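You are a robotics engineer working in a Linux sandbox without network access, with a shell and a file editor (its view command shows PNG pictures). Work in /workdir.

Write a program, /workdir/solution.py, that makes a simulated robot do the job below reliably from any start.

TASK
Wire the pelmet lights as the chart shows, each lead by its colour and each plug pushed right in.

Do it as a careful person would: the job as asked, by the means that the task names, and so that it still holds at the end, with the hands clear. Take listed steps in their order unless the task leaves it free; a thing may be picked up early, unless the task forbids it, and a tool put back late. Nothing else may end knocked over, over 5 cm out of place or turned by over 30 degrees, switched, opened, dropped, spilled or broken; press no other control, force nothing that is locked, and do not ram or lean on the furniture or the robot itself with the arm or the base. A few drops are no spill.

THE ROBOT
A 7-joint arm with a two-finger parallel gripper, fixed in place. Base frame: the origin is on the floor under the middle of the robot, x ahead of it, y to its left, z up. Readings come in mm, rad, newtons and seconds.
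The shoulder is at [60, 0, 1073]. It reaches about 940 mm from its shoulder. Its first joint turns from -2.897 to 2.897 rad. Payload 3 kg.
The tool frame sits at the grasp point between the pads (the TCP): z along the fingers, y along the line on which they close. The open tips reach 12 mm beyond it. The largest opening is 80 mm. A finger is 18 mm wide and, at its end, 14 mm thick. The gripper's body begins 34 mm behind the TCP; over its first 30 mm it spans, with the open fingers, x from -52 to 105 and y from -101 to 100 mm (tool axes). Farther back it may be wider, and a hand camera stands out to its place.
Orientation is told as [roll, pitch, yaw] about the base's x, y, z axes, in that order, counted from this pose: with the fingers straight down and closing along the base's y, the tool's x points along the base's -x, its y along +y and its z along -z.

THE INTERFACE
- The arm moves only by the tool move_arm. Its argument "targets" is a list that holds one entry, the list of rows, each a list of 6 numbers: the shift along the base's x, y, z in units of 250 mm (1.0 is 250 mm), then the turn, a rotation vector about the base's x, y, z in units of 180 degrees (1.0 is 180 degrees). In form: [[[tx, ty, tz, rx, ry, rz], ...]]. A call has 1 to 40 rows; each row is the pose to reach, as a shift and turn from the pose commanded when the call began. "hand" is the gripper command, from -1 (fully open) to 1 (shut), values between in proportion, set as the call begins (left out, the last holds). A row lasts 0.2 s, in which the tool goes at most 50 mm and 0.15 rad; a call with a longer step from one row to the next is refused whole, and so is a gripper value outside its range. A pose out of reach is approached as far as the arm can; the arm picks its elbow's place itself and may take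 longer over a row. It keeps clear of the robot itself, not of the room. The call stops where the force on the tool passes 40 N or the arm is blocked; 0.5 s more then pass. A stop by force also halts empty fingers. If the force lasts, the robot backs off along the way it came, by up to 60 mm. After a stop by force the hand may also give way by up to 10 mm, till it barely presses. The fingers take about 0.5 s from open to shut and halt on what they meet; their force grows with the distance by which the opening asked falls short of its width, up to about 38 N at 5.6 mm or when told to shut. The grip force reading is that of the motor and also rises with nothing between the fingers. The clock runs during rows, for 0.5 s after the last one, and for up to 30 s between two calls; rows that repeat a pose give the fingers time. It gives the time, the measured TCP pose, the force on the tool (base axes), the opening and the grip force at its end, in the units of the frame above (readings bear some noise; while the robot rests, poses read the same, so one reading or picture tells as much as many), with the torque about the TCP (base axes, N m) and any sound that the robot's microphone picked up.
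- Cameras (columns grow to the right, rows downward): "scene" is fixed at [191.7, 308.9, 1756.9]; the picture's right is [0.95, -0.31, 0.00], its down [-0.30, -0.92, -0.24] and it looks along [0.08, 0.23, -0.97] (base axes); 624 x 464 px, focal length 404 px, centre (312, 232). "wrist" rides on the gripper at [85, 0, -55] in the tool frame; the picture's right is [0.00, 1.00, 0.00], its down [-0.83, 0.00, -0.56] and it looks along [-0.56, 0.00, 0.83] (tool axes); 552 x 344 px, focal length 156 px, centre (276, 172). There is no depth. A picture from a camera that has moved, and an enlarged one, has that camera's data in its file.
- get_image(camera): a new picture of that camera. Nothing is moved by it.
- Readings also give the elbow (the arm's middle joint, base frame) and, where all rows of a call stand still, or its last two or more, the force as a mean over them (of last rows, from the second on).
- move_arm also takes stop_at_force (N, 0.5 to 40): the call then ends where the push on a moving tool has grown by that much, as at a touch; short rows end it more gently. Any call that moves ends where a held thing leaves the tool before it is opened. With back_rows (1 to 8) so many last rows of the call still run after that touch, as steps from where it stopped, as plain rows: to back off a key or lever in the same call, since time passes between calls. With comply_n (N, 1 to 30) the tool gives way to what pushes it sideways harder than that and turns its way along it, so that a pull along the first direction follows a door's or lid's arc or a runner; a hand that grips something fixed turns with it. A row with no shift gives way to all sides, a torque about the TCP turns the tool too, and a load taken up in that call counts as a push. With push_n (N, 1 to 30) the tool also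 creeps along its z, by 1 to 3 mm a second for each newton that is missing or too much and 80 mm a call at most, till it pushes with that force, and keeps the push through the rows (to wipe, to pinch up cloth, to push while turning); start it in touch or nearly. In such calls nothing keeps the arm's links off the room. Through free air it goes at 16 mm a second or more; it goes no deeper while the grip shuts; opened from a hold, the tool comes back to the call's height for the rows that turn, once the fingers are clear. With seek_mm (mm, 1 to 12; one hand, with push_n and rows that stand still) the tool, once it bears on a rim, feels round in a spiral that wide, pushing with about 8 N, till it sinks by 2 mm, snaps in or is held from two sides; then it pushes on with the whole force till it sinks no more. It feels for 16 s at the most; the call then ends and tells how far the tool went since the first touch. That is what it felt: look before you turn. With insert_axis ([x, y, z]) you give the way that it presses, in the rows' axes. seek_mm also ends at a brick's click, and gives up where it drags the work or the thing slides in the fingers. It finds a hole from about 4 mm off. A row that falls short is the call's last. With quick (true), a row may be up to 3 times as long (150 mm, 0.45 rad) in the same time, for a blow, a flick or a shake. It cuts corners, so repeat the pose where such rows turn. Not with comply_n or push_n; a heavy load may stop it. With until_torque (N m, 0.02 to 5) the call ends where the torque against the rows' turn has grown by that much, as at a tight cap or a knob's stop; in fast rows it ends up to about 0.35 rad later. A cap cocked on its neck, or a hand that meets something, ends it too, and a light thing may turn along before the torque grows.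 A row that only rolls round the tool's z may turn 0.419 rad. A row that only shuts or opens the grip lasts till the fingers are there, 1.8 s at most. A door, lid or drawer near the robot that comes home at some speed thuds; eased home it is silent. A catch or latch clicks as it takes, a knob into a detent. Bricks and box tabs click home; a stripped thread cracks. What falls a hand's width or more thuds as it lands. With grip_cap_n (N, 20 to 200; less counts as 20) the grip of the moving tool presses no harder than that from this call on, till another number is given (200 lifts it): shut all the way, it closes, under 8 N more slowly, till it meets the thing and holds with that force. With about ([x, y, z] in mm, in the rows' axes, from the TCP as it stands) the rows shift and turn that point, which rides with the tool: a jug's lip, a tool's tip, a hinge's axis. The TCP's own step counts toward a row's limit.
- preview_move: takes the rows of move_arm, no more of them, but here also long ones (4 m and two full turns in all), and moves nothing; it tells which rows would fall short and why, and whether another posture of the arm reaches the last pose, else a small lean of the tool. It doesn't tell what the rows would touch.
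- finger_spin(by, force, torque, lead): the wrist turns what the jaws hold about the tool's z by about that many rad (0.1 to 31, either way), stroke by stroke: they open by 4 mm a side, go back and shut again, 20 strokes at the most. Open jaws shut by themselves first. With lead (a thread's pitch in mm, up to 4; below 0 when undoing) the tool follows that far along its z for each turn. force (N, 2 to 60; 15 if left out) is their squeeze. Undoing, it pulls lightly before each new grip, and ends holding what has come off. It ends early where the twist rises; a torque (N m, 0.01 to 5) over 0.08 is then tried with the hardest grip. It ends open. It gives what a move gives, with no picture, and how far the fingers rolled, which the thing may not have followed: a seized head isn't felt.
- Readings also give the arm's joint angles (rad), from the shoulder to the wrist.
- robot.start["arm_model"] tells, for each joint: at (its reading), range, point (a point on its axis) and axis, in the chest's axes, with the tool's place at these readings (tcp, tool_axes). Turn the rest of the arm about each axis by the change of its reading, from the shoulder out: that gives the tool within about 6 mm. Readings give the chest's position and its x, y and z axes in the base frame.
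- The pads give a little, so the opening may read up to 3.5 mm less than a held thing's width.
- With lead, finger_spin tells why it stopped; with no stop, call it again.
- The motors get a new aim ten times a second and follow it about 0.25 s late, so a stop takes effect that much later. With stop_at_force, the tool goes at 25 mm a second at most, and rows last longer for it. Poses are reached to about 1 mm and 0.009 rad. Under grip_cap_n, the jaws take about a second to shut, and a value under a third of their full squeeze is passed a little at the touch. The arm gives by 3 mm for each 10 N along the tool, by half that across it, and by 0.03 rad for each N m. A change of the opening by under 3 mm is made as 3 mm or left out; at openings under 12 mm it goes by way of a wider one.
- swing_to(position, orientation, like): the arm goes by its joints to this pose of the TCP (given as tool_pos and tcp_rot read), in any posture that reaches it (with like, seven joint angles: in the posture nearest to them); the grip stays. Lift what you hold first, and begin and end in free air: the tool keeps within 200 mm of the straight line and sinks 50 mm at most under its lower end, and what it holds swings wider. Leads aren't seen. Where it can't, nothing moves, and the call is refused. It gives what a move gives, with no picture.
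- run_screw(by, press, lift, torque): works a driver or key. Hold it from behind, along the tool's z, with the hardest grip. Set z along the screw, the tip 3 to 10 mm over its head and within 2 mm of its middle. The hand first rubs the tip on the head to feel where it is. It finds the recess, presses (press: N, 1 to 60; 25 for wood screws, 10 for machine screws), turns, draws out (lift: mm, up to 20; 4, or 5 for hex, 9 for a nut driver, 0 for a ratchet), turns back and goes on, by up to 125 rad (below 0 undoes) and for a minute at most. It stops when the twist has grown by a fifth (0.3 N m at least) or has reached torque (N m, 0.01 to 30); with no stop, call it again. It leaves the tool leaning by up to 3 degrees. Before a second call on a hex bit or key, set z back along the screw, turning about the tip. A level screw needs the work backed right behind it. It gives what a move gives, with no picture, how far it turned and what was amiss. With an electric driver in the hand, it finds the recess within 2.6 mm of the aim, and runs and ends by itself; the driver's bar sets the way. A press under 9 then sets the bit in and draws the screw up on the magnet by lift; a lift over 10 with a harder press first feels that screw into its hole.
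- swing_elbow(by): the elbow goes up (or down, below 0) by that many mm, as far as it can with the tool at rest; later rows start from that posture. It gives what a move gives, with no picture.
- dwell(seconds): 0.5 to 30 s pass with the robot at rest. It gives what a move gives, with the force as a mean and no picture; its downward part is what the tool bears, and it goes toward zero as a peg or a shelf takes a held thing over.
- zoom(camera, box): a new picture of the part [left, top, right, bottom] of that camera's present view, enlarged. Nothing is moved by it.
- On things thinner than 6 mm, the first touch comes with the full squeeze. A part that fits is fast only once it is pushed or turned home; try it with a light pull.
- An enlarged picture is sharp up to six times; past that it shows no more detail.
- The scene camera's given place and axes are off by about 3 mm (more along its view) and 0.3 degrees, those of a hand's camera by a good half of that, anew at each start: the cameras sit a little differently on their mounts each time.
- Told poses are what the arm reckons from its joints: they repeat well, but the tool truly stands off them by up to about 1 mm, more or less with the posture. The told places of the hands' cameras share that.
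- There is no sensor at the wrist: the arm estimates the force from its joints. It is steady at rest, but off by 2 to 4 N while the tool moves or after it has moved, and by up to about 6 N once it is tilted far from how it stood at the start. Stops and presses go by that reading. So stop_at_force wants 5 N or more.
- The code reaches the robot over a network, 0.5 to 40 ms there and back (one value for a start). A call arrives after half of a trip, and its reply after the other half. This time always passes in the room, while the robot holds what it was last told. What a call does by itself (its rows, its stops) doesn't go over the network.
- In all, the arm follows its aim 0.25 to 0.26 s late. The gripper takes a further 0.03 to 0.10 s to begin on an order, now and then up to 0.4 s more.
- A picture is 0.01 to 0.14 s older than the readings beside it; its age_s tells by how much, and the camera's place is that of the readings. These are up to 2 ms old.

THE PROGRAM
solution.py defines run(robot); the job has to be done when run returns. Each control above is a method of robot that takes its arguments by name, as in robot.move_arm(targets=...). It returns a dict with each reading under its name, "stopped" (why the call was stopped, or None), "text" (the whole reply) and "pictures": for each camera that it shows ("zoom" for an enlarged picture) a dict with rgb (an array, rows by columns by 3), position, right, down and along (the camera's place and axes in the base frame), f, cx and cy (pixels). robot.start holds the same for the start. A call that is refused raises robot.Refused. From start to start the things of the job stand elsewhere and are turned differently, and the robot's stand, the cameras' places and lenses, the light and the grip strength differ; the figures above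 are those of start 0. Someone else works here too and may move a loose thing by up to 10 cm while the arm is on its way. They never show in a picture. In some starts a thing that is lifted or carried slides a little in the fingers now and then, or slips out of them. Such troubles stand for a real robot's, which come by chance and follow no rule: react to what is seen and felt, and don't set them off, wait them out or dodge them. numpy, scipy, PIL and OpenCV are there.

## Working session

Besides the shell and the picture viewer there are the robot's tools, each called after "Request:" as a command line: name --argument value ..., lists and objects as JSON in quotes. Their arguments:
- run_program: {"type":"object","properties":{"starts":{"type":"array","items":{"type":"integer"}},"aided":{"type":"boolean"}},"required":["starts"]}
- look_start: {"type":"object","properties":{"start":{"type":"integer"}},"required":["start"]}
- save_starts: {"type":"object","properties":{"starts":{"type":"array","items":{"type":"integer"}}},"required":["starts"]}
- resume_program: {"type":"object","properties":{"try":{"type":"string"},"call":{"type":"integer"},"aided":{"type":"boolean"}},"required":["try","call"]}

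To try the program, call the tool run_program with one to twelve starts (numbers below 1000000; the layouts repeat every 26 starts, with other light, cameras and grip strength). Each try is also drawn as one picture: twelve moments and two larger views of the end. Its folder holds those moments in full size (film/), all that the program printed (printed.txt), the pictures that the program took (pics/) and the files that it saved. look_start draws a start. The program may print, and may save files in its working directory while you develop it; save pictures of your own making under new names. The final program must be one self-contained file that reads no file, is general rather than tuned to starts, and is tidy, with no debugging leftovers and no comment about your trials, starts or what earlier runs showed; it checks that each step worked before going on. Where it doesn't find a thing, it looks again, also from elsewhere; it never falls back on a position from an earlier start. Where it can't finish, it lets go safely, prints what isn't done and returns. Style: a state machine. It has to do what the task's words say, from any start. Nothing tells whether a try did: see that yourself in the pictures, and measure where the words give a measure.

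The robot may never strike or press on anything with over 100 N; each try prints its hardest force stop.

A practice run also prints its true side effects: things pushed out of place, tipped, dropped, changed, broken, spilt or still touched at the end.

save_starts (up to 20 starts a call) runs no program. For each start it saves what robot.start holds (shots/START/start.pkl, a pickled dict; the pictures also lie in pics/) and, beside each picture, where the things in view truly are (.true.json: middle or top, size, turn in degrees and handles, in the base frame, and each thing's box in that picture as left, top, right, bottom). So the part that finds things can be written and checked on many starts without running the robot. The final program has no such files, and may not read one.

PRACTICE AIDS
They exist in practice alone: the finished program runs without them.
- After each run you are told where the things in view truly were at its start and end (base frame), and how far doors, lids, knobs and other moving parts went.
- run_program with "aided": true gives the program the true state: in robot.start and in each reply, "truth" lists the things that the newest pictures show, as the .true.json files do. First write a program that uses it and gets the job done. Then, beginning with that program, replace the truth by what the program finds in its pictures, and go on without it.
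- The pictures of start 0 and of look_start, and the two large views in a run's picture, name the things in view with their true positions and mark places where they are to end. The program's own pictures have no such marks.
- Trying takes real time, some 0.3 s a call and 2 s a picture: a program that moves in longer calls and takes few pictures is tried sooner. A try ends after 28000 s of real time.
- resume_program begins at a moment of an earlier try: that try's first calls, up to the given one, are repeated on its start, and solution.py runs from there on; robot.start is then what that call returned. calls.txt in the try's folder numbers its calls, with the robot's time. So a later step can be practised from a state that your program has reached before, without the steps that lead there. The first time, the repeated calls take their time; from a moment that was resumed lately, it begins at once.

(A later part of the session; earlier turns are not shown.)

```bash
cd /workdir && ls && wc -l src/* && cat build_final.sh && cat src/p7_hands.py
```

```text
__pycache__
build.sh
build_final.sh
dev
old
pics
runs
shots
solution.py
src
start0
  123 src/p0_head.py
  117 src/p1_room.py
  189 src/p2_arm.py
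   63 src/p3_view.py
  131 src/p4_board.py
  334 src/p5_table.py
  307 src/p6_plan.py
  241 src/p7_hands.py
  218 src/p8_job.py
 1723 total
#!/bin/bash
# the program without its practice logging
cd /workdir
cat src/p[0-9]*.py | grep -vE '^\s+(log|dump|truth|truth_near|true_gaps)\(|^\s+g = self.plan.grip$' | sed 's/Counted(robot)/robot/' > ${1:-solution.py}
python3 -m py_compile ${1:-solution.py} && wc -l ${1:-solution.py}

# ------------------------------------------------------------------------------------ the handwork

STANDOFF = 11.0
HOME = SHOULDER - PIN_TIP
CABLE, PLUG, PLUG_ON_EDGE = (0.8, 7), (11.5, 14.8), (17.2, 19)  # the openings at which the fingers hold them
FINGERS_AT_FACE = 14.5  # how deep a well held plug's tip would be as the fingertips reach the module


def held_plug(views):
    """How the plug sits in the fingers, from pictures told in the axes of a well held plug, from the TCP.

    Its front upper edge, its rear lower edge and the gap between the pads show against the white
    module in one picture or another.
    """
    middle = np.array([GRIP_BEHIND_MIDDLE, 0, -GRIP_ABOVE_AXIS])
    across, outwards = np.arange(-10, 10, 0.1), np.arange(0, 18, 0.1)

    def white_behind(end):
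        sheet = plane(middle + end * (SHOULDER - ROUNDING) * X - 10 * Y, Y, end * Z, 20, 18, 0.1)
        shade = np.max([view.sample(blurred(view.rgb.min(2), 1) + 1, sheet) for view in views], 0)
        return (shade > 0.5 * np.percentile(shade, 90)) | (shade == 0)

    def edge(white, at, half_width):
        shows = np.convolve(white[:, np.abs(across - at) < half_width].mean(1) > 0.5, np.ones(10), "valid") == 10
        if not shows.any():
            raise Trouble("the plug does not show in the fingers")
        return outwards[shows.argmax()]

    front, rear = white_behind(1), white_behind(-1)
    above = edge(front, 0, 3.5)
    gap = across[front[(outwards > above - 1) & (outwards < above + 3)].mean(0) > 0.4]
    side = (gap[0] + gap[-1]) / 2 if len(gap) else 0.0
    below = min(edge(rear, side + off, 0.4) for off in (-4.2, 4.2))
    pitch = np.arcsin(np.clip(((above + below) / 2 - PLUG_HALF_WIDTH) / (SHOULDER - ROUNDING), -0.5, 0.5))
    return Plug("", middle + [0, side, (above - below) / 2], 0.0, pitch)


class Hands:
    """Takes hold of leads, lays them down and plugs them in, checking each step."""

    def __init__(self, arm):
        self.arm = arm

    def take(self, plan):
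        grip = plan.grip
        self.arm.travel(grip.pose.shifted(HOVER * Z), opening=grip.opening)
        if grip.slack:
            self._take_cable(grip)
        else:
            self._take_plug(grip, [PLUG, PLUG_ON_EDGE] if plan.socket is None else [PLUG])

    def _take_plug(self, grip, widths):
        """Look from two heights, for the plug may have been moved or stand tilted; then shut on it."""
        arm, plug, sights = self.arm, grip.plug, []
        for first_look in (True, False):
            view = arm.look(plug.surroundings(36))
            masks = lead_masks(view.rgb, 24)
            sights.append((view, masks[grip.colour]))
            plug, match = lying_plug(sights, plug)
            turned, sure = right_way_round(plug, view, masks)
            log("hover", plug, match, sure)
            truth_near(arm, plug)
            if match < 0.4 or first_look and (match < 0.5 or turned is not plug and sure > 0.6):
                raise Trouble(f"the {grip.colour} plug is not where it was seen")
            pose = self._pose_to_take(plug, grip)
            arm.go(pose.shifted(25 * Z))
        self._shut_at(pose, pose, widths)

    def _pose_to_take(self, plug, grip):
        """The planned grip on the plug as it now lies, turned or set upright a little if the arm needs that."""
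        for turn, upright in sorted(rad(grid([0, -6, 6, -12, 12], [0, 3, 6])), key=np.linalg.norm):
            lean = grip.pose.lean - upright * np.sign(grip.pose.lean)
            pose = plug_grip(plug, grip.twist + turn, lean, grip.reverse, grip.raised).pose
            if abs(grip.twist + turn) < rad(40) and self.arm.way_is_clear(
                    [self.arm.pose, pose.shifted(25 * Z), pose], grip.opening, 1):
                return pose
        raise Trouble(f"the {grip.colour} plug lies out of reach")

    def _take_cable(self, grip):
        """Look from both sides, for the cable may have been moved or lie raised; then shut on it."""
        arm, pose = self.arm, grip.pose
        spot, sideways = np.r_[pose.at[:2], 0], towards(pose.heading + FACING - grip.twist)
        cut = plane(spot - 25 * sideways - 15 * Z, sideways, Z, 50, 80, 0.5)
        shows, hover = np.ones(cut.shape[:2], np.uint8), arm.pose
        for side in (32, -32):
            stands = [hover.shifted(share * side * sideways) for share in (1, 0.6, 0.3)]
            arm.go(next((p for p in stands if arm.way_is_clear([hover, p], grip.opening)), hover))
            view = arm.look(spot + grid([-36, 36], [-36, 36], [0, 30]))
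            shows &= view.sample(lead_masks(view.rgb)[grip.colour].astype(np.float32), cut) > 0.5
        count, labels = cv2.connectedComponents(shows)
        places = [cut[labels == n].mean(0) for n in range(1, count) if (labels == n).sum() > 40]
        places = [place for place in places if place[2] > -6]
        if not places:
            raise Trouble(f"the {grip.colour} lead is not where it was seen")
        place = min(places, key=lambda place: np.linalg.norm((place - spot) * [1, 1, 0.5]))
        raised = place[2] > 12
        pose = replace(pose, at=np.r_[place[:2], pose.at[2] + raised * (place[2] - 9)])
        log("cable off by", place - spot, len(places))
        if not arm.way_is_clear([arm.pose, pose.at_height(hover.at[2]), pose], grip.opening, 1):
            raise Trouble(f"the {grip.colour} lead lies too near the board")
        arm.go(pose.at_height(hover.at[2]), pose.shifted(18 * Z))
        self._shut_at(pose, pose if raised else pose.shifted(-5 * Z), [CABLE])

    def _shut_at(self, pose, lowest, widths):
        arm = self.arm
        arm.feel(lowest, 7)
        if arm.measured.at[2] > pose.at[2] + 3.2:
            raise Trouble("a finger came down on something")
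        width, arm.wary = arm.set_opening(0), True
        log("shut", width, arm.measured.at[2] - pose.at[2])
        if not any(least < width < most for least, most in widths):
            raise Trouble(f"the fingers shut to {width:.0f} mm, which is not what they were to hold")

    def carry(self, plan):
        arm = self.arm
        arm.glide(arm.pose.shifted(plan.grip.way_out), *plan.lift)
        if plan.socket is None:
            arm.glide(*plan.carry[:-1], plan.carry[-1].shifted(15 * Z))
            arm.feel(plan.carry[-1], 8)
        else:
            arm.glide(*plan.carry)

    def _holds_aloft(self):
        return self.arm.opening == 0 and self.arm.reading["opening"] > CABLE[0] and self.arm.pose.at[2] > 25

    def put_down(self):
        """Lay what the hand holds on the table before the board; a hanging lead is laid out lengthwise."""
        arm = self.arm
        x, _, z = arm.pose.at
        if not self._holds_aloft():
            return
        if z > 420:
            end = np.array([x - 420 * np.sign(x + 0.01), -150, 120])
            arm.glide(*[aloft(p, p[2]) for p in (*arc(np.array([x, -170, 7]), end, z), end)])
        end = Pose(np.r_[np.clip(arm.pose.at[0], -330, 330), -125, fingertip_height(LEAN) + 3], FACING, LEAN)
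        arm.travel(end.shifted(15 * Z), height=75)
        arm.feel(end, 8)

    def lower(self):
        """What could not be put down is at least brought straight down, as far as there is room."""
        arm = self.arm
        if self._holds_aloft():
            way = arm.pose.line_to(arm.pose.at_height(24), 15, 1)
            arm.go(*takewhile(lambda pose: arm.room.hand_clearance(pose, 26) > 6, way))

    def let_go(self):
        """Open the fingers, widely where there is room, and draw them straight back."""
        arm, pose = self.arm, self.arm.pose
        arm.set_opening(max(50 if arm.room.hand_clearance(pose, 50) > 15 else 24, arm.reading["opening"]))
        back = -pose.axes[:, 2] if pose.lean > 0 and pose.at[2] > 40 else Z
        arm.go(pose.shifted(35 * back), step=12)

    def shake_off(self):
        """A cable can ride on a finger's sloping inner side; it slides off as the open hand tips each way."""
        arm = self.arm
        x, y, _ = arm.pose.at
        for heading, share in ((arm.pose.heading, 1), (FACING, 1), (FACING, 0.7), (FACING, 0.3)):
            level = Pose(np.array([share * x, min(y, -150), 105]), heading)
            tips = [replace(level, roll=roll) for roll in rad([0, 42, -42, 0])]
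            if arm.way_is_clear(tips, 80) and arm.visit(level, height=75):
                arm.go(*tips, opening=80)
                return

    def withdraw(self):
        """Get away from the table and the board as far as the posture allows, and then into the usual posture."""
        arm = self.arm
        x, y, z = arm.pose.at
        with suppress(OutOfReach):
            arm.go(arm.pose.at_height(max(z, 70)), replace(arm.pose, at=np.array([x, min(y, -130), max(z, 280)])))
        arm.swing(overlook(np.clip(x, -200, 200)))

    def _sight(self, k, roll):
        """Look at the held plug from above the hole and from below it, where the hole shows too.

        Gives the hole, the plug's tip in the tool's axes, and the plug's pitch.
        """
        arm, level, views = self.arm, Pose(0, 0.0, LEAN).axes, []
        for up in (11, -13):
            arm.go(socket_pose(SOCKETS[k] + up * Z, STANDOFF, LEAN, roll), step=10)
            at, axes = arm.measured.at, arm.measured.axes @ level.T
            view = arm.look(at + grid([0], [-20, 20], [-22, 14]) @ axes.T)
            views.append(view.told_in(at, axes))
        truth(arm, axes)
        hole, plug = find_hole(view, SOCKETS[k], 4, 6.0), held_plug(views)
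        log("held", plug, "tip", plug.point(PIN_TIP), "hole", hole if hole is None else hole - SOCKETS[k])
        return SOCKETS[k] if hole is None else hole, plug.point(PIN_TIP) @ level, plug.pitch

    def plug_in(self, k):
        """Push the held plug in till it snaps; if it won't, try a little higher, lower and tilted.

        Gives whether it is known to be home, which it is not if the fingers came up against the module.
        """
        arm, roll = self.arm, socket_roll(self.arm, k)
        arm.travel(socket_pose(SOCKETS[k] + 11 * Z, STANDOFF, LEAN, roll))
        for up, tilt in ((0, 0), (0, -3), (2, 0), (-2, 3)):
            if arm.reading["opening"] < PLUG[0] - 0.5:
                raise Trouble("the plug has slipped")
            hole, tip, pitch = self._sight(k, roll)
            leans = np.linspace(np.clip(LEAN - pitch + rad(tilt), rad(13), rad(37)), LEAN, 7)
            lean = next((v for v in leans if arm.fits(socket_pose(hole, HOME, v, roll, tip), 26, 0)), LEAN)
            if abs(lean + pitch - LEAN) > rad(9):
                raise Trouble("the plug sits askew in the fingers")
            arm.go(socket_pose(hole + up * Z, STANDOFF - 3, lean, roll, tip), step=8)
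            snapped, fingers_touch = self._press(hole, tip)
            if snapped or fingers_touch:
                return not fingers_touch
            arm.go(arm.pose.shifted(-20 * Y), step=5)
        raise Trouble("the plug does not snap in")

    def _press(self, hole, tip):
        """Push straight on; once the pin is in the hole, again and harder, and hardest if it hasn't snapped.

        Gives whether the plug snapped in, and whether the fingers came up against the module.
        """
        arm, snapped = self.arm, False
        for force, step in ((22, 1.5), (30, 1.0), (36, 0.6)):
            arm.feel(arm.pose.shifted(24 * step * Y), force, step)
            snapped |= "snap" in arm.reading["text"]
            depth = (arm.measured.at + arm.measured.axes @ tip - hole)[1]
            log("pressed", force, snapped, arm.measured.at + arm.measured.axes @ tip - hole, np.degrees(arm.measured.lean))
            if force >= 30 if snapped else depth < 2:
                break
        return snapped, depth > FINGERS_AT_FACE

    def press_home(self, k, gap):
        """Take a plug that stands in its socket, `gap` short of home, and push it on. Gives whether it is home.

        Unless it snaps, it is tried with a light pull, and if it comes out it is plugged in anew.
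        """
        arm, roll = self.arm, socket_roll(self.arm, k)
        pose = socket_pose(SOCKETS[k], HOME + gap + 1, LEAN, roll)
        arm.travel(pose.shifted(-35 * pose.axes[:, 2]), opening=26)
        self._shut_at(pose, pose, [PLUG])
        snapped, fingers_touch = self._press(SOCKETS[k], TIP)
        if not snapped:
            if not arm.feel(arm.pose.shifted(-24 * Y), 13, 1.0):
                log("came out")
                return self.plug_in(k)
            _, fingers_touch = self._press(SOCKETS[k], TIP)
        return not fingers_touch
```

```bash
cd /workdir && cat src/p8_job.py
```

```text
# ------------------------------------------------------------------------------- the state machine

class Job:
    """Each state is a method that does one step and gives the next state."""

    MOST_SURVEYS, MOST_TROUBLES = 60, 35

    def __init__(self, robot):
        self.arm = Arm(robot)
        self.hands = Hands(self.arm)
        self.plugs_in = self.arm.room.plugs_in
        self.chart = self.table = self.plan = None
        self.after_trouble = self.find_board
        self.arm_turns = iter((None, 0.8, 0.0, -0.8, -1.6))
        self.surveys = self.troubles = self.idle_surveys = self.shakes = 0
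        self.attempts = dict.fromkeys(COLOURS, 0)
        self.presses = [0] * len(SOCKETS)
        self.pressed_home, self.snagged = set(), set()
        self.tried = []

    def run(self):
        senseless_picture = (ValueError, IndexError, cv2.error)
        state = self.find_board
        while state:
            try:
                state = state()
            except (Trouble, self.arm.robot.Refused, *senseless_picture) as trouble:
                log("TROUBLE", trouble if isinstance(trouble, Trouble) else __import__("traceback").format_exc())
                print(f"Step {state.__name__} did not work: {trouble}")
                self.troubles += 1
                state = self.recover if state != self.recover else self.finish

    def find_board(self):
        """Look with both cameras. If the board doesn't show plainly, turn the arm out of the way and look again."""
        arm = self.arm
        arm.frame = Frame()
        for turn in self.arm_turns:
            if turn is not None:
                bearing, heading = arm.kinematics.bearing(arm.pose.at), arm.pose.heading
                goal = arm.kinematics.bearing(np.array(arm.robot.start["tool_pos"])) + turn
                aside = Pose(arm.kinematics.shoulder + 380 * towards(goal), heading + goal - bearing)
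                arm.move(arm.pose.at_height(OVER_ALL), aside.at_height(OVER_ALL))
            for camera in ("scene", "wrist"):
                frame, score = find_board(arm.look(camera=camera))
                if score > 1.8:
                    arm.frame = frame
                    return self.read_chart
        return self.finish

    def read_chart(self):
        arm, self.after_trouble = self.arm, self.read_chart
        for x in (None, 0, -250, 250):
            if x is not None and not arm.visit(aloft(np.array([x, -190]), 480)):
                continue
            for camera in ("scene", "wrist"):
                self.chart = read_chart(arm.look(CHART_SHEET[::100, ::124].reshape(-1, 3), camera))
                if self.chart:
                    return self.measure_sockets
        return self.find_board

    def measure_sockets(self):
        arm, views, self.after_trouble = self.arm, [], self.measure_sockets
        for shift in (0 * X, 30 * X + 15 * Z):
            for x, y, z, turn, lean in SOCKET_VIEWS:
                if arm.visit(Pose(shift + [x, y, z], FACING + rad(turn), rad(lean)), height=140):
                    views.append(arm.look())
            found = locate_sockets(views) if views else None
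            if found:
                board, arm.camera_errors["wrist"] = found
                arm.frame = arm.frame.moved(board[:3], board[3])
                log("FRAME", str([float(v) for v in (*arm.frame.origin, arm.frame.yaw)]))
                log("CAM", str(arm.camera_errors["wrist"].tolist()))
                log(self.chart)
                return self.survey
        return self.find_board

    def survey(self):
        """Look at the whole table, from other places if the last survey showed nothing to do."""
        arm, views, self.after_trouble = self.arm, [], self.survey
        self.surveys += 1
        places = ((200, 0, -200), (165, 35, -165), (185, -35, -185))[self.idle_surveys % 3]
        for x in places if arm.pose.at[0] > 0 else places[::-1]:
            arm.travel(overlook(x))
            views.append(arm.look(np.r_[grid([x - 260, x + 260], [-335], [0]), grid([x], [10], [60])]))
            true_gaps(arm)
        self.table = Survey(views, self.chart, self.plugs_in)
        log("SURVEY", self.surveys, *[p for c in COLOURS for p in self.table.plugs[c]])
        log("gaps", {k: g and float(g) for k, g in self.table.gaps.items()})
        dump(self.table, self.surveys)
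        if self.table.lead_on_hand() and self.shakes < 4:
            arm.wary = True
            return self.shake_off
        if arm.jolted:
            log("JOLTED")
            self.pressed_home.clear()
            self.presses = [0] * len(SOCKETS)
        self.shakes, arm.wary, arm.jolted = 0, False, False
        self.plugs_in.clear()
        self.plugs_in.update(self.table.plugs_in)
        self.pressed_home &= {k for k in self.plugs_in if self.table.gaps[k] < RIGHT_IN}
        if not self.unfinished_sockets() or self.surveys >= self.MOST_SURVEYS:
            return self.finish
        return self.press_home if self.sockets_to_press() else self.choose

    def empty_sockets(self, colour):
        return [k for k, wanted in enumerate(self.chart) if wanted == colour and k not in self.plugs_in]

    def unfinished_sockets(self):
        return [k for k in range(len(SOCKETS)) if k not in self.pressed_home]

    def sockets_to_press(self):
        return [k for k in self.unfinished_sockets() if k in self.plugs_in and self.presses[k] < 3]

    def choose(self):
        """Finish a begun lead first. Else take one that lies on top, those nearest the board first."""
        table, planner, options = self.table, Planner(self.arm, self.table, self.tried, self.snagged), []
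        unfinished = [colour for colour in COLOURS if self.empty_sockets(colour)]
        for colour in unfinished:
            others, ends = [other for other in COLOURS if other != colour], []
            for plug, course in table.courses(colour):
                under = table.length_under(plug, set(others) & set(unfinished)) if plug else 0.0
                rank = under / 150 - 8 * len(table.seated(colour)) + 0.8 * self.attempts[colour]
                found = plug and planner.grip_to_plug_in(plug, 1.2 + 0.3 * self.attempts[colour])
                log("option", colour, plug, "under", under, "grip", found and found[0])
                ends.append((rank, plug, course, found))
            nearness = np.mean([course[0, 1] for _, _, course, _ in ends] or [0])
            urgent = nearness > -110 and not any(found for *_, found in ends)
            on_top = not self.attempts[colour] and not any(table.length_under(p, others) for p in table.plugs[colour])
            for rank, plug, course, found in ends:
                rank -= nearness / 200
                if found:
                    plan = partial(planner.plan_to_plug_in, found[1], self.empty_sockets(colour))
                    options.append((rank + 0.5 * found[0], plan))
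                plan = partial(planner.plan_to_move, colour, plug, course, on_top)
                options.append((rank + (-1 if urgent else 1.5) + course[0, 1] / 300 + (plug is None), plan))
        self.plan = next(filter(None, (plan() for _, plan in sorted(options, key=lambda option: option[0]))), None)
        if self.plan:
            g = self.plan.grip
            log("PLAN", g.colour, g.pose, "slack", g.slack, "twist", np.degrees(g.twist), g.reverse, "to", self.plan.socket, "raised" * bool(g.raised))
            self.idle_surveys = 0
            return self.take
        log("nothing to do")
        self.idle_surveys += 1
        self.tried.clear()
        return self.survey if self.idle_surveys < 4 else self.finish

    def take(self):
        self.tried.append(self.plan.grip.pose)
        self.attempts[self.plan.grip.colour] += 1
        self.hands.take(self.plan)
        return self.carry

    def carry(self):
        try:
            self.hands.carry(self.plan)
        except Trouble:
            self.snagged.add(self.plan.grip.colour)
            raise
        return self.leave_lead if self.plan.socket is None else self.plug_in

    def leave_lead(self):
        self.hands.let_go()
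        return self.shake_off if self.plan.grip.slack > STIFF_LENGTH else self.survey

    def plug_in(self):
        colour, k = self.plan.grip.colour, self.plan.socket
        if self.hands.plug_in(k):
            self.pressed_home.add(k)
        self.plugs_in[k] = seated_plug(k, colour)
        self.attempts[colour] = 0
        self.snagged.discard(colour)
        self.tried.clear()
        return self.leave_plug

    def press_home(self):
        k = self.sockets_to_press()[0]
        log("PRESS", k)
        self.presses[k] += 1
        if self.hands.press_home(k, self.table.gaps[k]):
            self.pressed_home.add(k)
        return self.leave_plug

    def leave_plug(self):
        self.hands.let_go()
        self.arm.wary = False
        return self.survey

    def shake_off(self):
        self.shakes += 1
        log("SHAKE")
        self.hands.shake_off()
        return self.survey

    def recover(self):
        """Put down what the hand holds, let go, and get back into free air."""
        arm, hands = self.arm, self.hands
        if self.after_trouble != self.find_board:
            arm.wary = True
            for step in (hands.put_down, hands.lower, hands.let_go, hands.shake_off, hands.withdraw):
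                with suppress(Trouble, arm.robot.Refused):
                    step()
        return self.after_trouble if self.troubles < self.MOST_TROUBLES else self.finish

    def finish(self):
        if self.table is None:
            print("Not done: no lead is wired, as the board, its chart or the table could not be made out.")
            return None
        for k in self.unfinished_sockets():
            fault = "is not pushed right into" if k in self.plugs_in else "is missing from"
            print(f"Not done: the {self.chart[k]} plug {fault} socket {SOCKET_NAMES[k]}.")
        if not self.unfinished_sockets():
            print("All leads are wired as the chart shows, and each plug is right in.")
        return None


def run(robot):
    Job(Counted(robot)).run()
```

```bash
cd /workdir && cat src/p6_plan.py
```

```text
# ----------------------------------------------------------------------------------------- planning

HOVER = 70.0
STIFF_LENGTH = 66.0  # held this near its plug, a cable carries the plug without sagging much
TIP = np.array([GRIP_BEHIND_MIDDLE + PIN_TIP, 0, -GRIP_ABOVE_AXIS]) @ Pose(0, 0.0, LEAN).axes


@dataclass(frozen=True, eq=False)
class Grip:
    """A place to take hold of a lead: on the plug itself, or on the cable `slack` behind its middle.

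    The hand faces the way the plug points, or with `reverse` the other way, and is turned from that
    by `twist`. The fingers turn the lead by that much as they shut. With `raised` they stay that much
    higher, and so shut over the cables that lie beside the plug.
    """
    colour: str
    pose: Pose
    opening: float
    twist: float
    reverse: bool
    plug: Plug = None
    slack: float = 0.0
    raised: float = 0.0

    @property
    def to_plug(self):
        return self.pose.heading + np.pi * self.reverse

    @property
    def way_out(self):
        """The first shift after the fingers have shut, which brings the plug out from under the modules."""
        reach = self.pose.at[1] + (min(self.slack, STIFF_LENGTH) + PIN_TIP) * max(np.sin(self.to_plug), 0)
        return np.array([0, -np.clip(reach + 30, 0, 90), 8])


@dataclass(frozen=True, eq=False)
class Plan:
    """A grip, the waypoints that lift and then carry the lead, and the socket, if it goes into one."""
    grip: Grip
    lift: list
    carry: list
    socket: int = None


def plug_grip(plug, twist=0.0, lean=LEAN, reverse=False, raised=0.0):
    """`lean` is counted against the plug: where its pin dips, the hand stands more upright."""
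    heading, pitch = plug.heading + twist + np.pi * reverse, -plug.pitch if reverse else plug.pitch
    offset = np.array([-GRIP_BEHIND_MIDDLE * lean / LEAN, 0, GRIP_ABOVE_AXIS if lean else 4.5])
    at = plug.at + Rotation.from_euler("ZY", [heading, -pitch]).apply(offset)
    pose = Pose(at, heading, min(lean + pitch, rad(29)))
    pose = pose.at_height(max(pose.at[2], fingertip_height(pose.lean) - 1.1 + raised))
    return Grip(plug.colour, pose, 24 + 28 * abs(np.sin(twist)), twist, reverse, plug, raised=raised)


def cable_grip(colour, place, twist, lean, reverse):
    """`place` is a row of a course."""
    heading = place[3] + np.pi + twist + np.pi * reverse
    at = np.r_[place[:2], fingertip_height(lean)]
    opening = 12 + (4.5 + 18 * abs(np.sin(twist))) / np.cos(twist)
    return Grip(colour, Pose(at, heading, lean), opening, twist, reverse, slack=place[4])


def socket_pose(hole, gap, lean=LEAN, roll=0.0, tip=TIP):
    """The hand's pose with the pin's tip `gap` before the hole; `tip` is told in the tool's axes."""
    pose = Pose(np.zeros(3), FACING, lean, roll)
    return pose.shifted(hole - gap * Y - pose.axes @ tip)


def socket_roll(arm, k):
    """The least roll with which the hand reaches the socket, or None."""
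    for roll in rad([0, 7, -7, 14, -14, 20, -20, 26, -26]):
        poses = [socket_pose(SOCKETS[k] + up * Z, gap, LEAN, roll)
                 for gap, up in ((-20, 0), (-10, 0), (14, 0), (14, 50))]
        if arm.posture(poses[0]) is not None and all(arm.fits(pose, 26, 0) for pose in poses[1:]):
            return roll
    return None


def aloft(at, height):
    """A pose for carrying. The higher it is, the more the hand leans back, which the arm's reach asks for."""
    return Pose(np.r_[at[:2], height], FACING, np.interp(height, [220, 600], [LEAN, rad(62)]))


def overlook(x):
    """A pose from which the camera sees a third of the table, and the sockets."""
    return Pose(np.array([x, -122, 290.0]), FACING, rad(-15))


def arc(spot, end, hang):
    """Points by which a lead that hangs over the spot is laid out from there, the hand going to `end`."""
    line = end - spot
    level, share = np.linalg.norm(line[:2]), np.linspace(0, 1, 6)[1:-1, None]
    angle, radius = share * np.arctan2(level, line[2]), 0.93 * hang * (1 - share) + np.linalg.norm(line) * share
    return spot + radius * (np.sin(angle) * line * [1, 1, 0] / level + np.cos(angle) * Z)


def two_arcs(spot, end, hang, stub):
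    """As `arc`, for a lead whose other end, `stub` long, hangs from the fingers too.

    Under a hand that came straight down, that end would fold and keep the kink. So its plug is set down
    beside `end`, towards the table's middle, and is then drawn out sideways.
    """
    line = (end - spot)[:2]
    reach = np.linalg.norm(line)
    swerve = np.copysign(min(0.85 * stub, 115) / reach, line[0] * (-160 - end[1]))
    beside = spot + np.sqrt(max(reach ** 2 - stub ** 2, 900)) * towards(np.arctan2(line[1], line[0]) + swerve)
    touch = beside + (stub + 10) * Z
    return [*arc(spot, touch, hang), touch, *arc(beside, end, stub)]


def stroke(points, width):
    """The part of the map under a line through the points."""
    line = np.round(points[:, :2] - MAP_CORNER[:2]).astype(np.int32)
    return cv2.polylines(np.zeros(MAP.shape[:2], np.uint8), [line], False, 1, width) > 0


class Planner:
    """Weighs the ways to take hold of a lead in a survey, and where to bring it.

    A lead that is dragged knots with the others. So it is lifted clear of the table, and its free plug
    is set down on a bare spot, before the held plug goes to its socket.
    """

    def __init__(self, arm, survey, tried, snagged):
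        self.arm, self.survey, self.tried, self.snagged = arm, survey, tried, snagged
        self.leads = np.any([survey.maps[colour] for colour in COLOURS], 0)

    # Where to take hold

    def _used(self, at, heading):
        """How often the hand was near these poses already, to no good."""
        return sum((np.linalg.norm((at - p.at)[..., :2], axis=-1) < 20) * (0.6 + 0.4 * np.cos(heading - p.heading) ** 8)
                   for p in self.tried)

    def _grip_cost(self, grip, room):
        """0 where the fingers have ample room, above 1 where they would meet something."""
        wide = grip.opening / 2 + 15
        zone = patches(grip.pose.at[None], np.array([grip.pose.heading]),
                       np.linspace(-10, 10, 8) + 8 * np.sin(grip.pose.lean), np.linspace(-wide, wide, 25))
        nearness = on_map(1 - np.minimum(room / 5, 1), zone)
        return nearness.max() + 20 * np.mean(nearness == 1) + self._used(grip.pose.at, grip.pose.heading)

    def _workable(self, grip):
        arm = self.arm
        return arm.fits(grip.pose, grip.opening, 5) and arm.way_to(grip.pose, grip.opening) is not None

    def _beside(self, plug):
        """The map of the leads without this plug."""
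        return self.leads & ~self.survey.outline(plug, 3) & ~stroke(self.survey.trace(plug)[:3], 10)

    def grip_to_plug_in(self, plug, limit):
        """The cost of the best grip from which the plug can be plugged in, and that grip; or None."""
        room = distance_to(self._beside(plug))
        grips = [plug_grip(plug, twist) for twist in rad([0, 12, -12, 24, -24, 33, -33])]
        grips = sorted(((self._grip_cost(grip, room) + abs(grip.twist), grip) for grip in grips), key=lambda g: g[0])
        return next((g for g in grips if g[0] < limit and self._workable(g[1])), None)

    def grips_to_move(self, colour, plug, course):
        """Grips near a loose end that the hand can make, the best first."""
        leans, grips = rad([0, 25, -25]), []
        if plug:
            beside = self._beside(plug)
            room, over_cables = distance_to(beside), distance_to(widened(distance_to(~beside) > 4, 4))
            for twist, lean, reverse in grid(rad([0, 18, -18, 35, -35]), leans, [0, 1]):
                low, high = (plug_grip(plug, twist, lean, bool(reverse), raised) for raised in (0, 5.6))
                cost = self._grip_cost(low, room)
                grips.append((cost + abs(twist), low))
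                grips.append((0.25 * (1 + cost) + self._grip_cost(high, over_cables) + abs(twist) + abs(lean), high))
        for n in np.flatnonzero(on_map(widened(self.survey.maps[colour], 1), course))[1::2]:
            room = distance_to(self.leads & ~stroke(course[max(n - 6, 0):n + 7], 11))
            for twist, lean, reverse in grid(rad([0, 20, -20, 38, -38, 55, -55]), leans, [0, 1]):
                grip = cable_grip(colour, course[n], twist, lean, bool(reverse))
                effort = 0.3 + grip.slack / 150 + 0.4 * (grip.slack > STIFF_LENGTH) + twist ** 2 + 0.2 * abs(lean)
                inwards = np.sin(grip.to_plug) > np.sin(grip.to_plug - twist) + 0.1
                grips.append((effort + 0.3 * inwards + self._grip_cost(grip, room), grip))
        return ((cost, grip) for cost, grip in sorted(grips, key=lambda g: g[0]) if self._workable(grip))

    # Where to set a plug down

    def _spots(self, colour, plugs, headings, costs, doubt, handy=True):
        """The numbers of the spots for a plug, the barest first. It may come to lie about `doubt` from its spot.

        With `handy`, only those from which the plug could be taken to be plugged in.
        """
        near = 1 - np.minimum(distance_to(self.survey.others(colour)) / 25, 1)
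        along, across = np.linspace(-20 - 2 * doubt, 20 + doubt, 9), np.linspace(-28 - doubt / 2, 28 + doubt / 2, 7)
        crowd = on_map(near, patches(plugs, headings, along, across))
        rim = on_map(self.survey.edge_distance, plugs) - 45 - doubt
        costs = costs + crowd.max(1) + 4 * crowd.mean(1) + np.clip(-rim / 15, 0, None) + self._used(plugs, headings)
        costs += np.clip(-np.sin(headings) - 0.3, 0, None)
        best_first = np.argsort(costs)[:min(np.isfinite(costs).sum(), 1500)]
        return (n for n in best_first if not handy or self._is_handy(plugs[n], headings[n], doubt))

    def _is_handy(self, at, heading, doubt):
        poses = [plug_grip(Plug("", at, heading + off)).pose for off in rad([0, -12, 12])]
        return (all(self.arm.room.hand_clearance(pose.shifted(doubt / 2 * Y), 30) > 15 for pose in poses)
                and all(self.arm.posture(pose.shifted(up * Z)) is not None for pose in poses for up in (0, HOVER)))

    # Whole plans

    def _stays_slack(self, grip, way):
        """Whether the lead is nowhere on the way drawn taut from a plug of it that is in."""
        for plug in self.survey.seated(grip.colour):
            first, *later = (np.linalg.norm(pose.at - plug.point(RELIEF_END)) for pose in (grip.pose, *way))
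            if max(later) > max(0.9 * (LEAD_LENGTH + RELIEF_END - grip.slack) - 20, first + 25):
                return False
        return True

    def _lift(self, grip):
        """Waypoints that peel the lead off the table, as far as a plug of it that is in allows; or None.

        If such a lead has snagged, it may run under another one, and is kept low.
        """
        seated, start = self.survey.seated(grip.colour), grip.pose.shifted(grip.way_out)
        middle = MAP[self.survey.maps[grip.colour]].mean(0)
        height = max(LEAD_LENGTH - grip.slack, grip.slack) + 35
        if seated:
            middle = np.array([0.65 * seated[0].at[0] + 0.35 * middle[0], -170])
            height = 120 if grip.colour in self.snagged else 380 - 0.6 * grip.slack
        for share in (1, 0.7, 0.4):
            over = np.array([share * np.clip(middle[0], -300, 300), np.clip(middle[1], -200, -150)])
            way = self.arm.way_to(aloft(over, min(height, 280)), 15, start=start, height=75)
            top = aloft(over, height)
            if way and self.arm.way_is_clear([way[-1], top], 15) and self._stays_slack(grip, [*way, top]):
                return [*way, top]
        return None

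    def plan_to_plug_in(self, grip, sockets):
        """The plan that brings the plug before one of the sockets, or None.

        Where there is no handy spot for the lead's other plug, any bare one will do.
        """
        lift = self._lift(grip)
        sockets = [k for k in sockets if lift and socket_roll(self.arm, k) is not None]
        for handy, k in product((True, False), sorted(sockets, key=lambda k: -abs(SOCKETS[k, 0]))):
            end = aloft(SOCKETS[k] - 90 * Y, 140)
            if self.survey.seated(grip.colour):
                return Plan(grip, lift, [end], k)
            plugs = grid(np.arange(-380, 401, 20), np.arange(-260, -109, 15), [7])
            line = plugs - end.at
            taut = np.linalg.norm(line, axis=1) / LEAD_LENGTH
            costs = np.where((taut > 0.6) & (taut < 0.88), 4 * np.abs(taut - 0.8), np.inf)
            spots = self._spots(grip.colour, plugs, np.arctan2(line[:, 1], line[:, 0]), costs, 35, handy)
            for n in islice(spots, 12 if handy else 60):
                points = [np.r_[plugs[n, :2], lift[-1].at[2]], *arc(plugs[n], end.at, LEAD_LENGTH)]
                carry = [*(aloft(point, point[2]) for point in points), end]
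                if self.arm.way_is_clear([lift[-1], *carry], 15):
                    log("spot", plugs[n], taut[n], handy)
                    return Plan(grip, lift, carry, k)
        return None

    def plan_to_move(self, colour, plug, course, on_top):
        """The plan that lays the lead so that one of its plugs is easy to take, or None."""
        grips = islice(self.grips_to_move(colour, plug, course), 5)
        return next(filter(None, (self._plan_to_lay(grip, on_top) for _, grip in grips)), None)

    def _plan_to_lay(self, grip, on_top):
        """A free lead that lies on top and is held near its plug is only shifted. Of any other free lead
        the longer end is laid out, and of a lead that is plugged in the loose end.
        """
        seated = self.survey.seated(grip.colour)
        shift = on_top and not seated and grip.slack <= STIFF_LENGTH
        far_end = not shift and not seated and grip.slack < LEAD_LENGTH / 2
        hang = LEAD_LENGTH - grip.slack if far_end else grip.slack
        lift = [] if shift else self._lift(grip)
        if lift is None:
            return None
        spots = grid(np.arange(-380, 401, 20), np.arange(-270, -89, 20), [7], rad(np.arange(0, 360, 15)))
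        plugs, headings = spots[:, :3], spots[:, 3]
        hands = plugs - (0.92 if far_end else 1) * hang * towards(headings)
        on_table = on_map(self.survey.edge_distance, hands) > 20 + 40 * far_end
        costs = np.where(on_table & (hands[:, 1] < -70), 0, np.inf)
        if far_end:
            costs += np.clip(-190 - (hands + plugs)[:, 1] / 2, 0, None) / 50
        if shift:
            turn = np.abs(wrap(headings - grip.to_plug + grip.twist))
            costs += 0.5 * turn + np.linalg.norm(hands - grip.pose.at, axis=1) / 200
        for plug in seated:
            line = hands - plug.point(-100)
            taut = np.linalg.norm(line, axis=1) / (LEAD_LENGTH - grip.slack - 100)
            bend = np.abs(wrap(headings - np.arctan2(line[:, 1], line[:, 0])))
            costs += np.where(taut < 0.9, 1.5 * (1 - taut) + bend, np.inf)
        start = lift[-1] if lift else grip.pose.shifted(grip.way_out)
        doubt = 0 if hang <= STIFF_LENGTH else 35
        for n in islice(self._spots(grip.colour, plugs, headings, costs, doubt), 12):
            for lean in (grip.pose.lean, 0.0)[:1 + (grip.slack > 0)]:
                heading = headings[n] + np.pi * (grip.reverse != far_end)
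                end = Pose(np.r_[hands[n, :2], fingertip_height(lean) + 1.5 + grip.raised], heading, lean)
                carry = self._way_down(start, plugs[n], end, hang, grip.slack * far_end)
                if carry and self._stays_slack(grip, carry):
                    log("spot", plugs[n], np.degrees(headings[n]), "hang", hang, "shift", shift)
                    return Plan(grip, lift, carry)
        return None

    def _way_down(self, start, spot, end, hang, stub):
        """Waypoints that set the plug on the spot and the hand at `end`, drawing the cable straight; or None."""
        if hang <= STIFF_LENGTH:
            down = [end.shifted(14 * Z + 0.3 * (spot - end.at) * [1, 1, 0]), end]
        else:
            points = two_arcs(spot, end.at, hang, stub) if stub else arc(spot, end.at, hang)
            points = [spot + (hang + 30) * Z, *points]
            down = [aloft(p, p[2]) if p[2] > 300 else replace(end, at=p + 15 * Z) for p in points] + [end]
        way = self.arm.way_to(down[0], 15, start=start, height=75)
        if way and self.arm.way_is_clear([*down, end.shifted(HOVER * Z)], 26):
            return way + down[1:]
        return None
```

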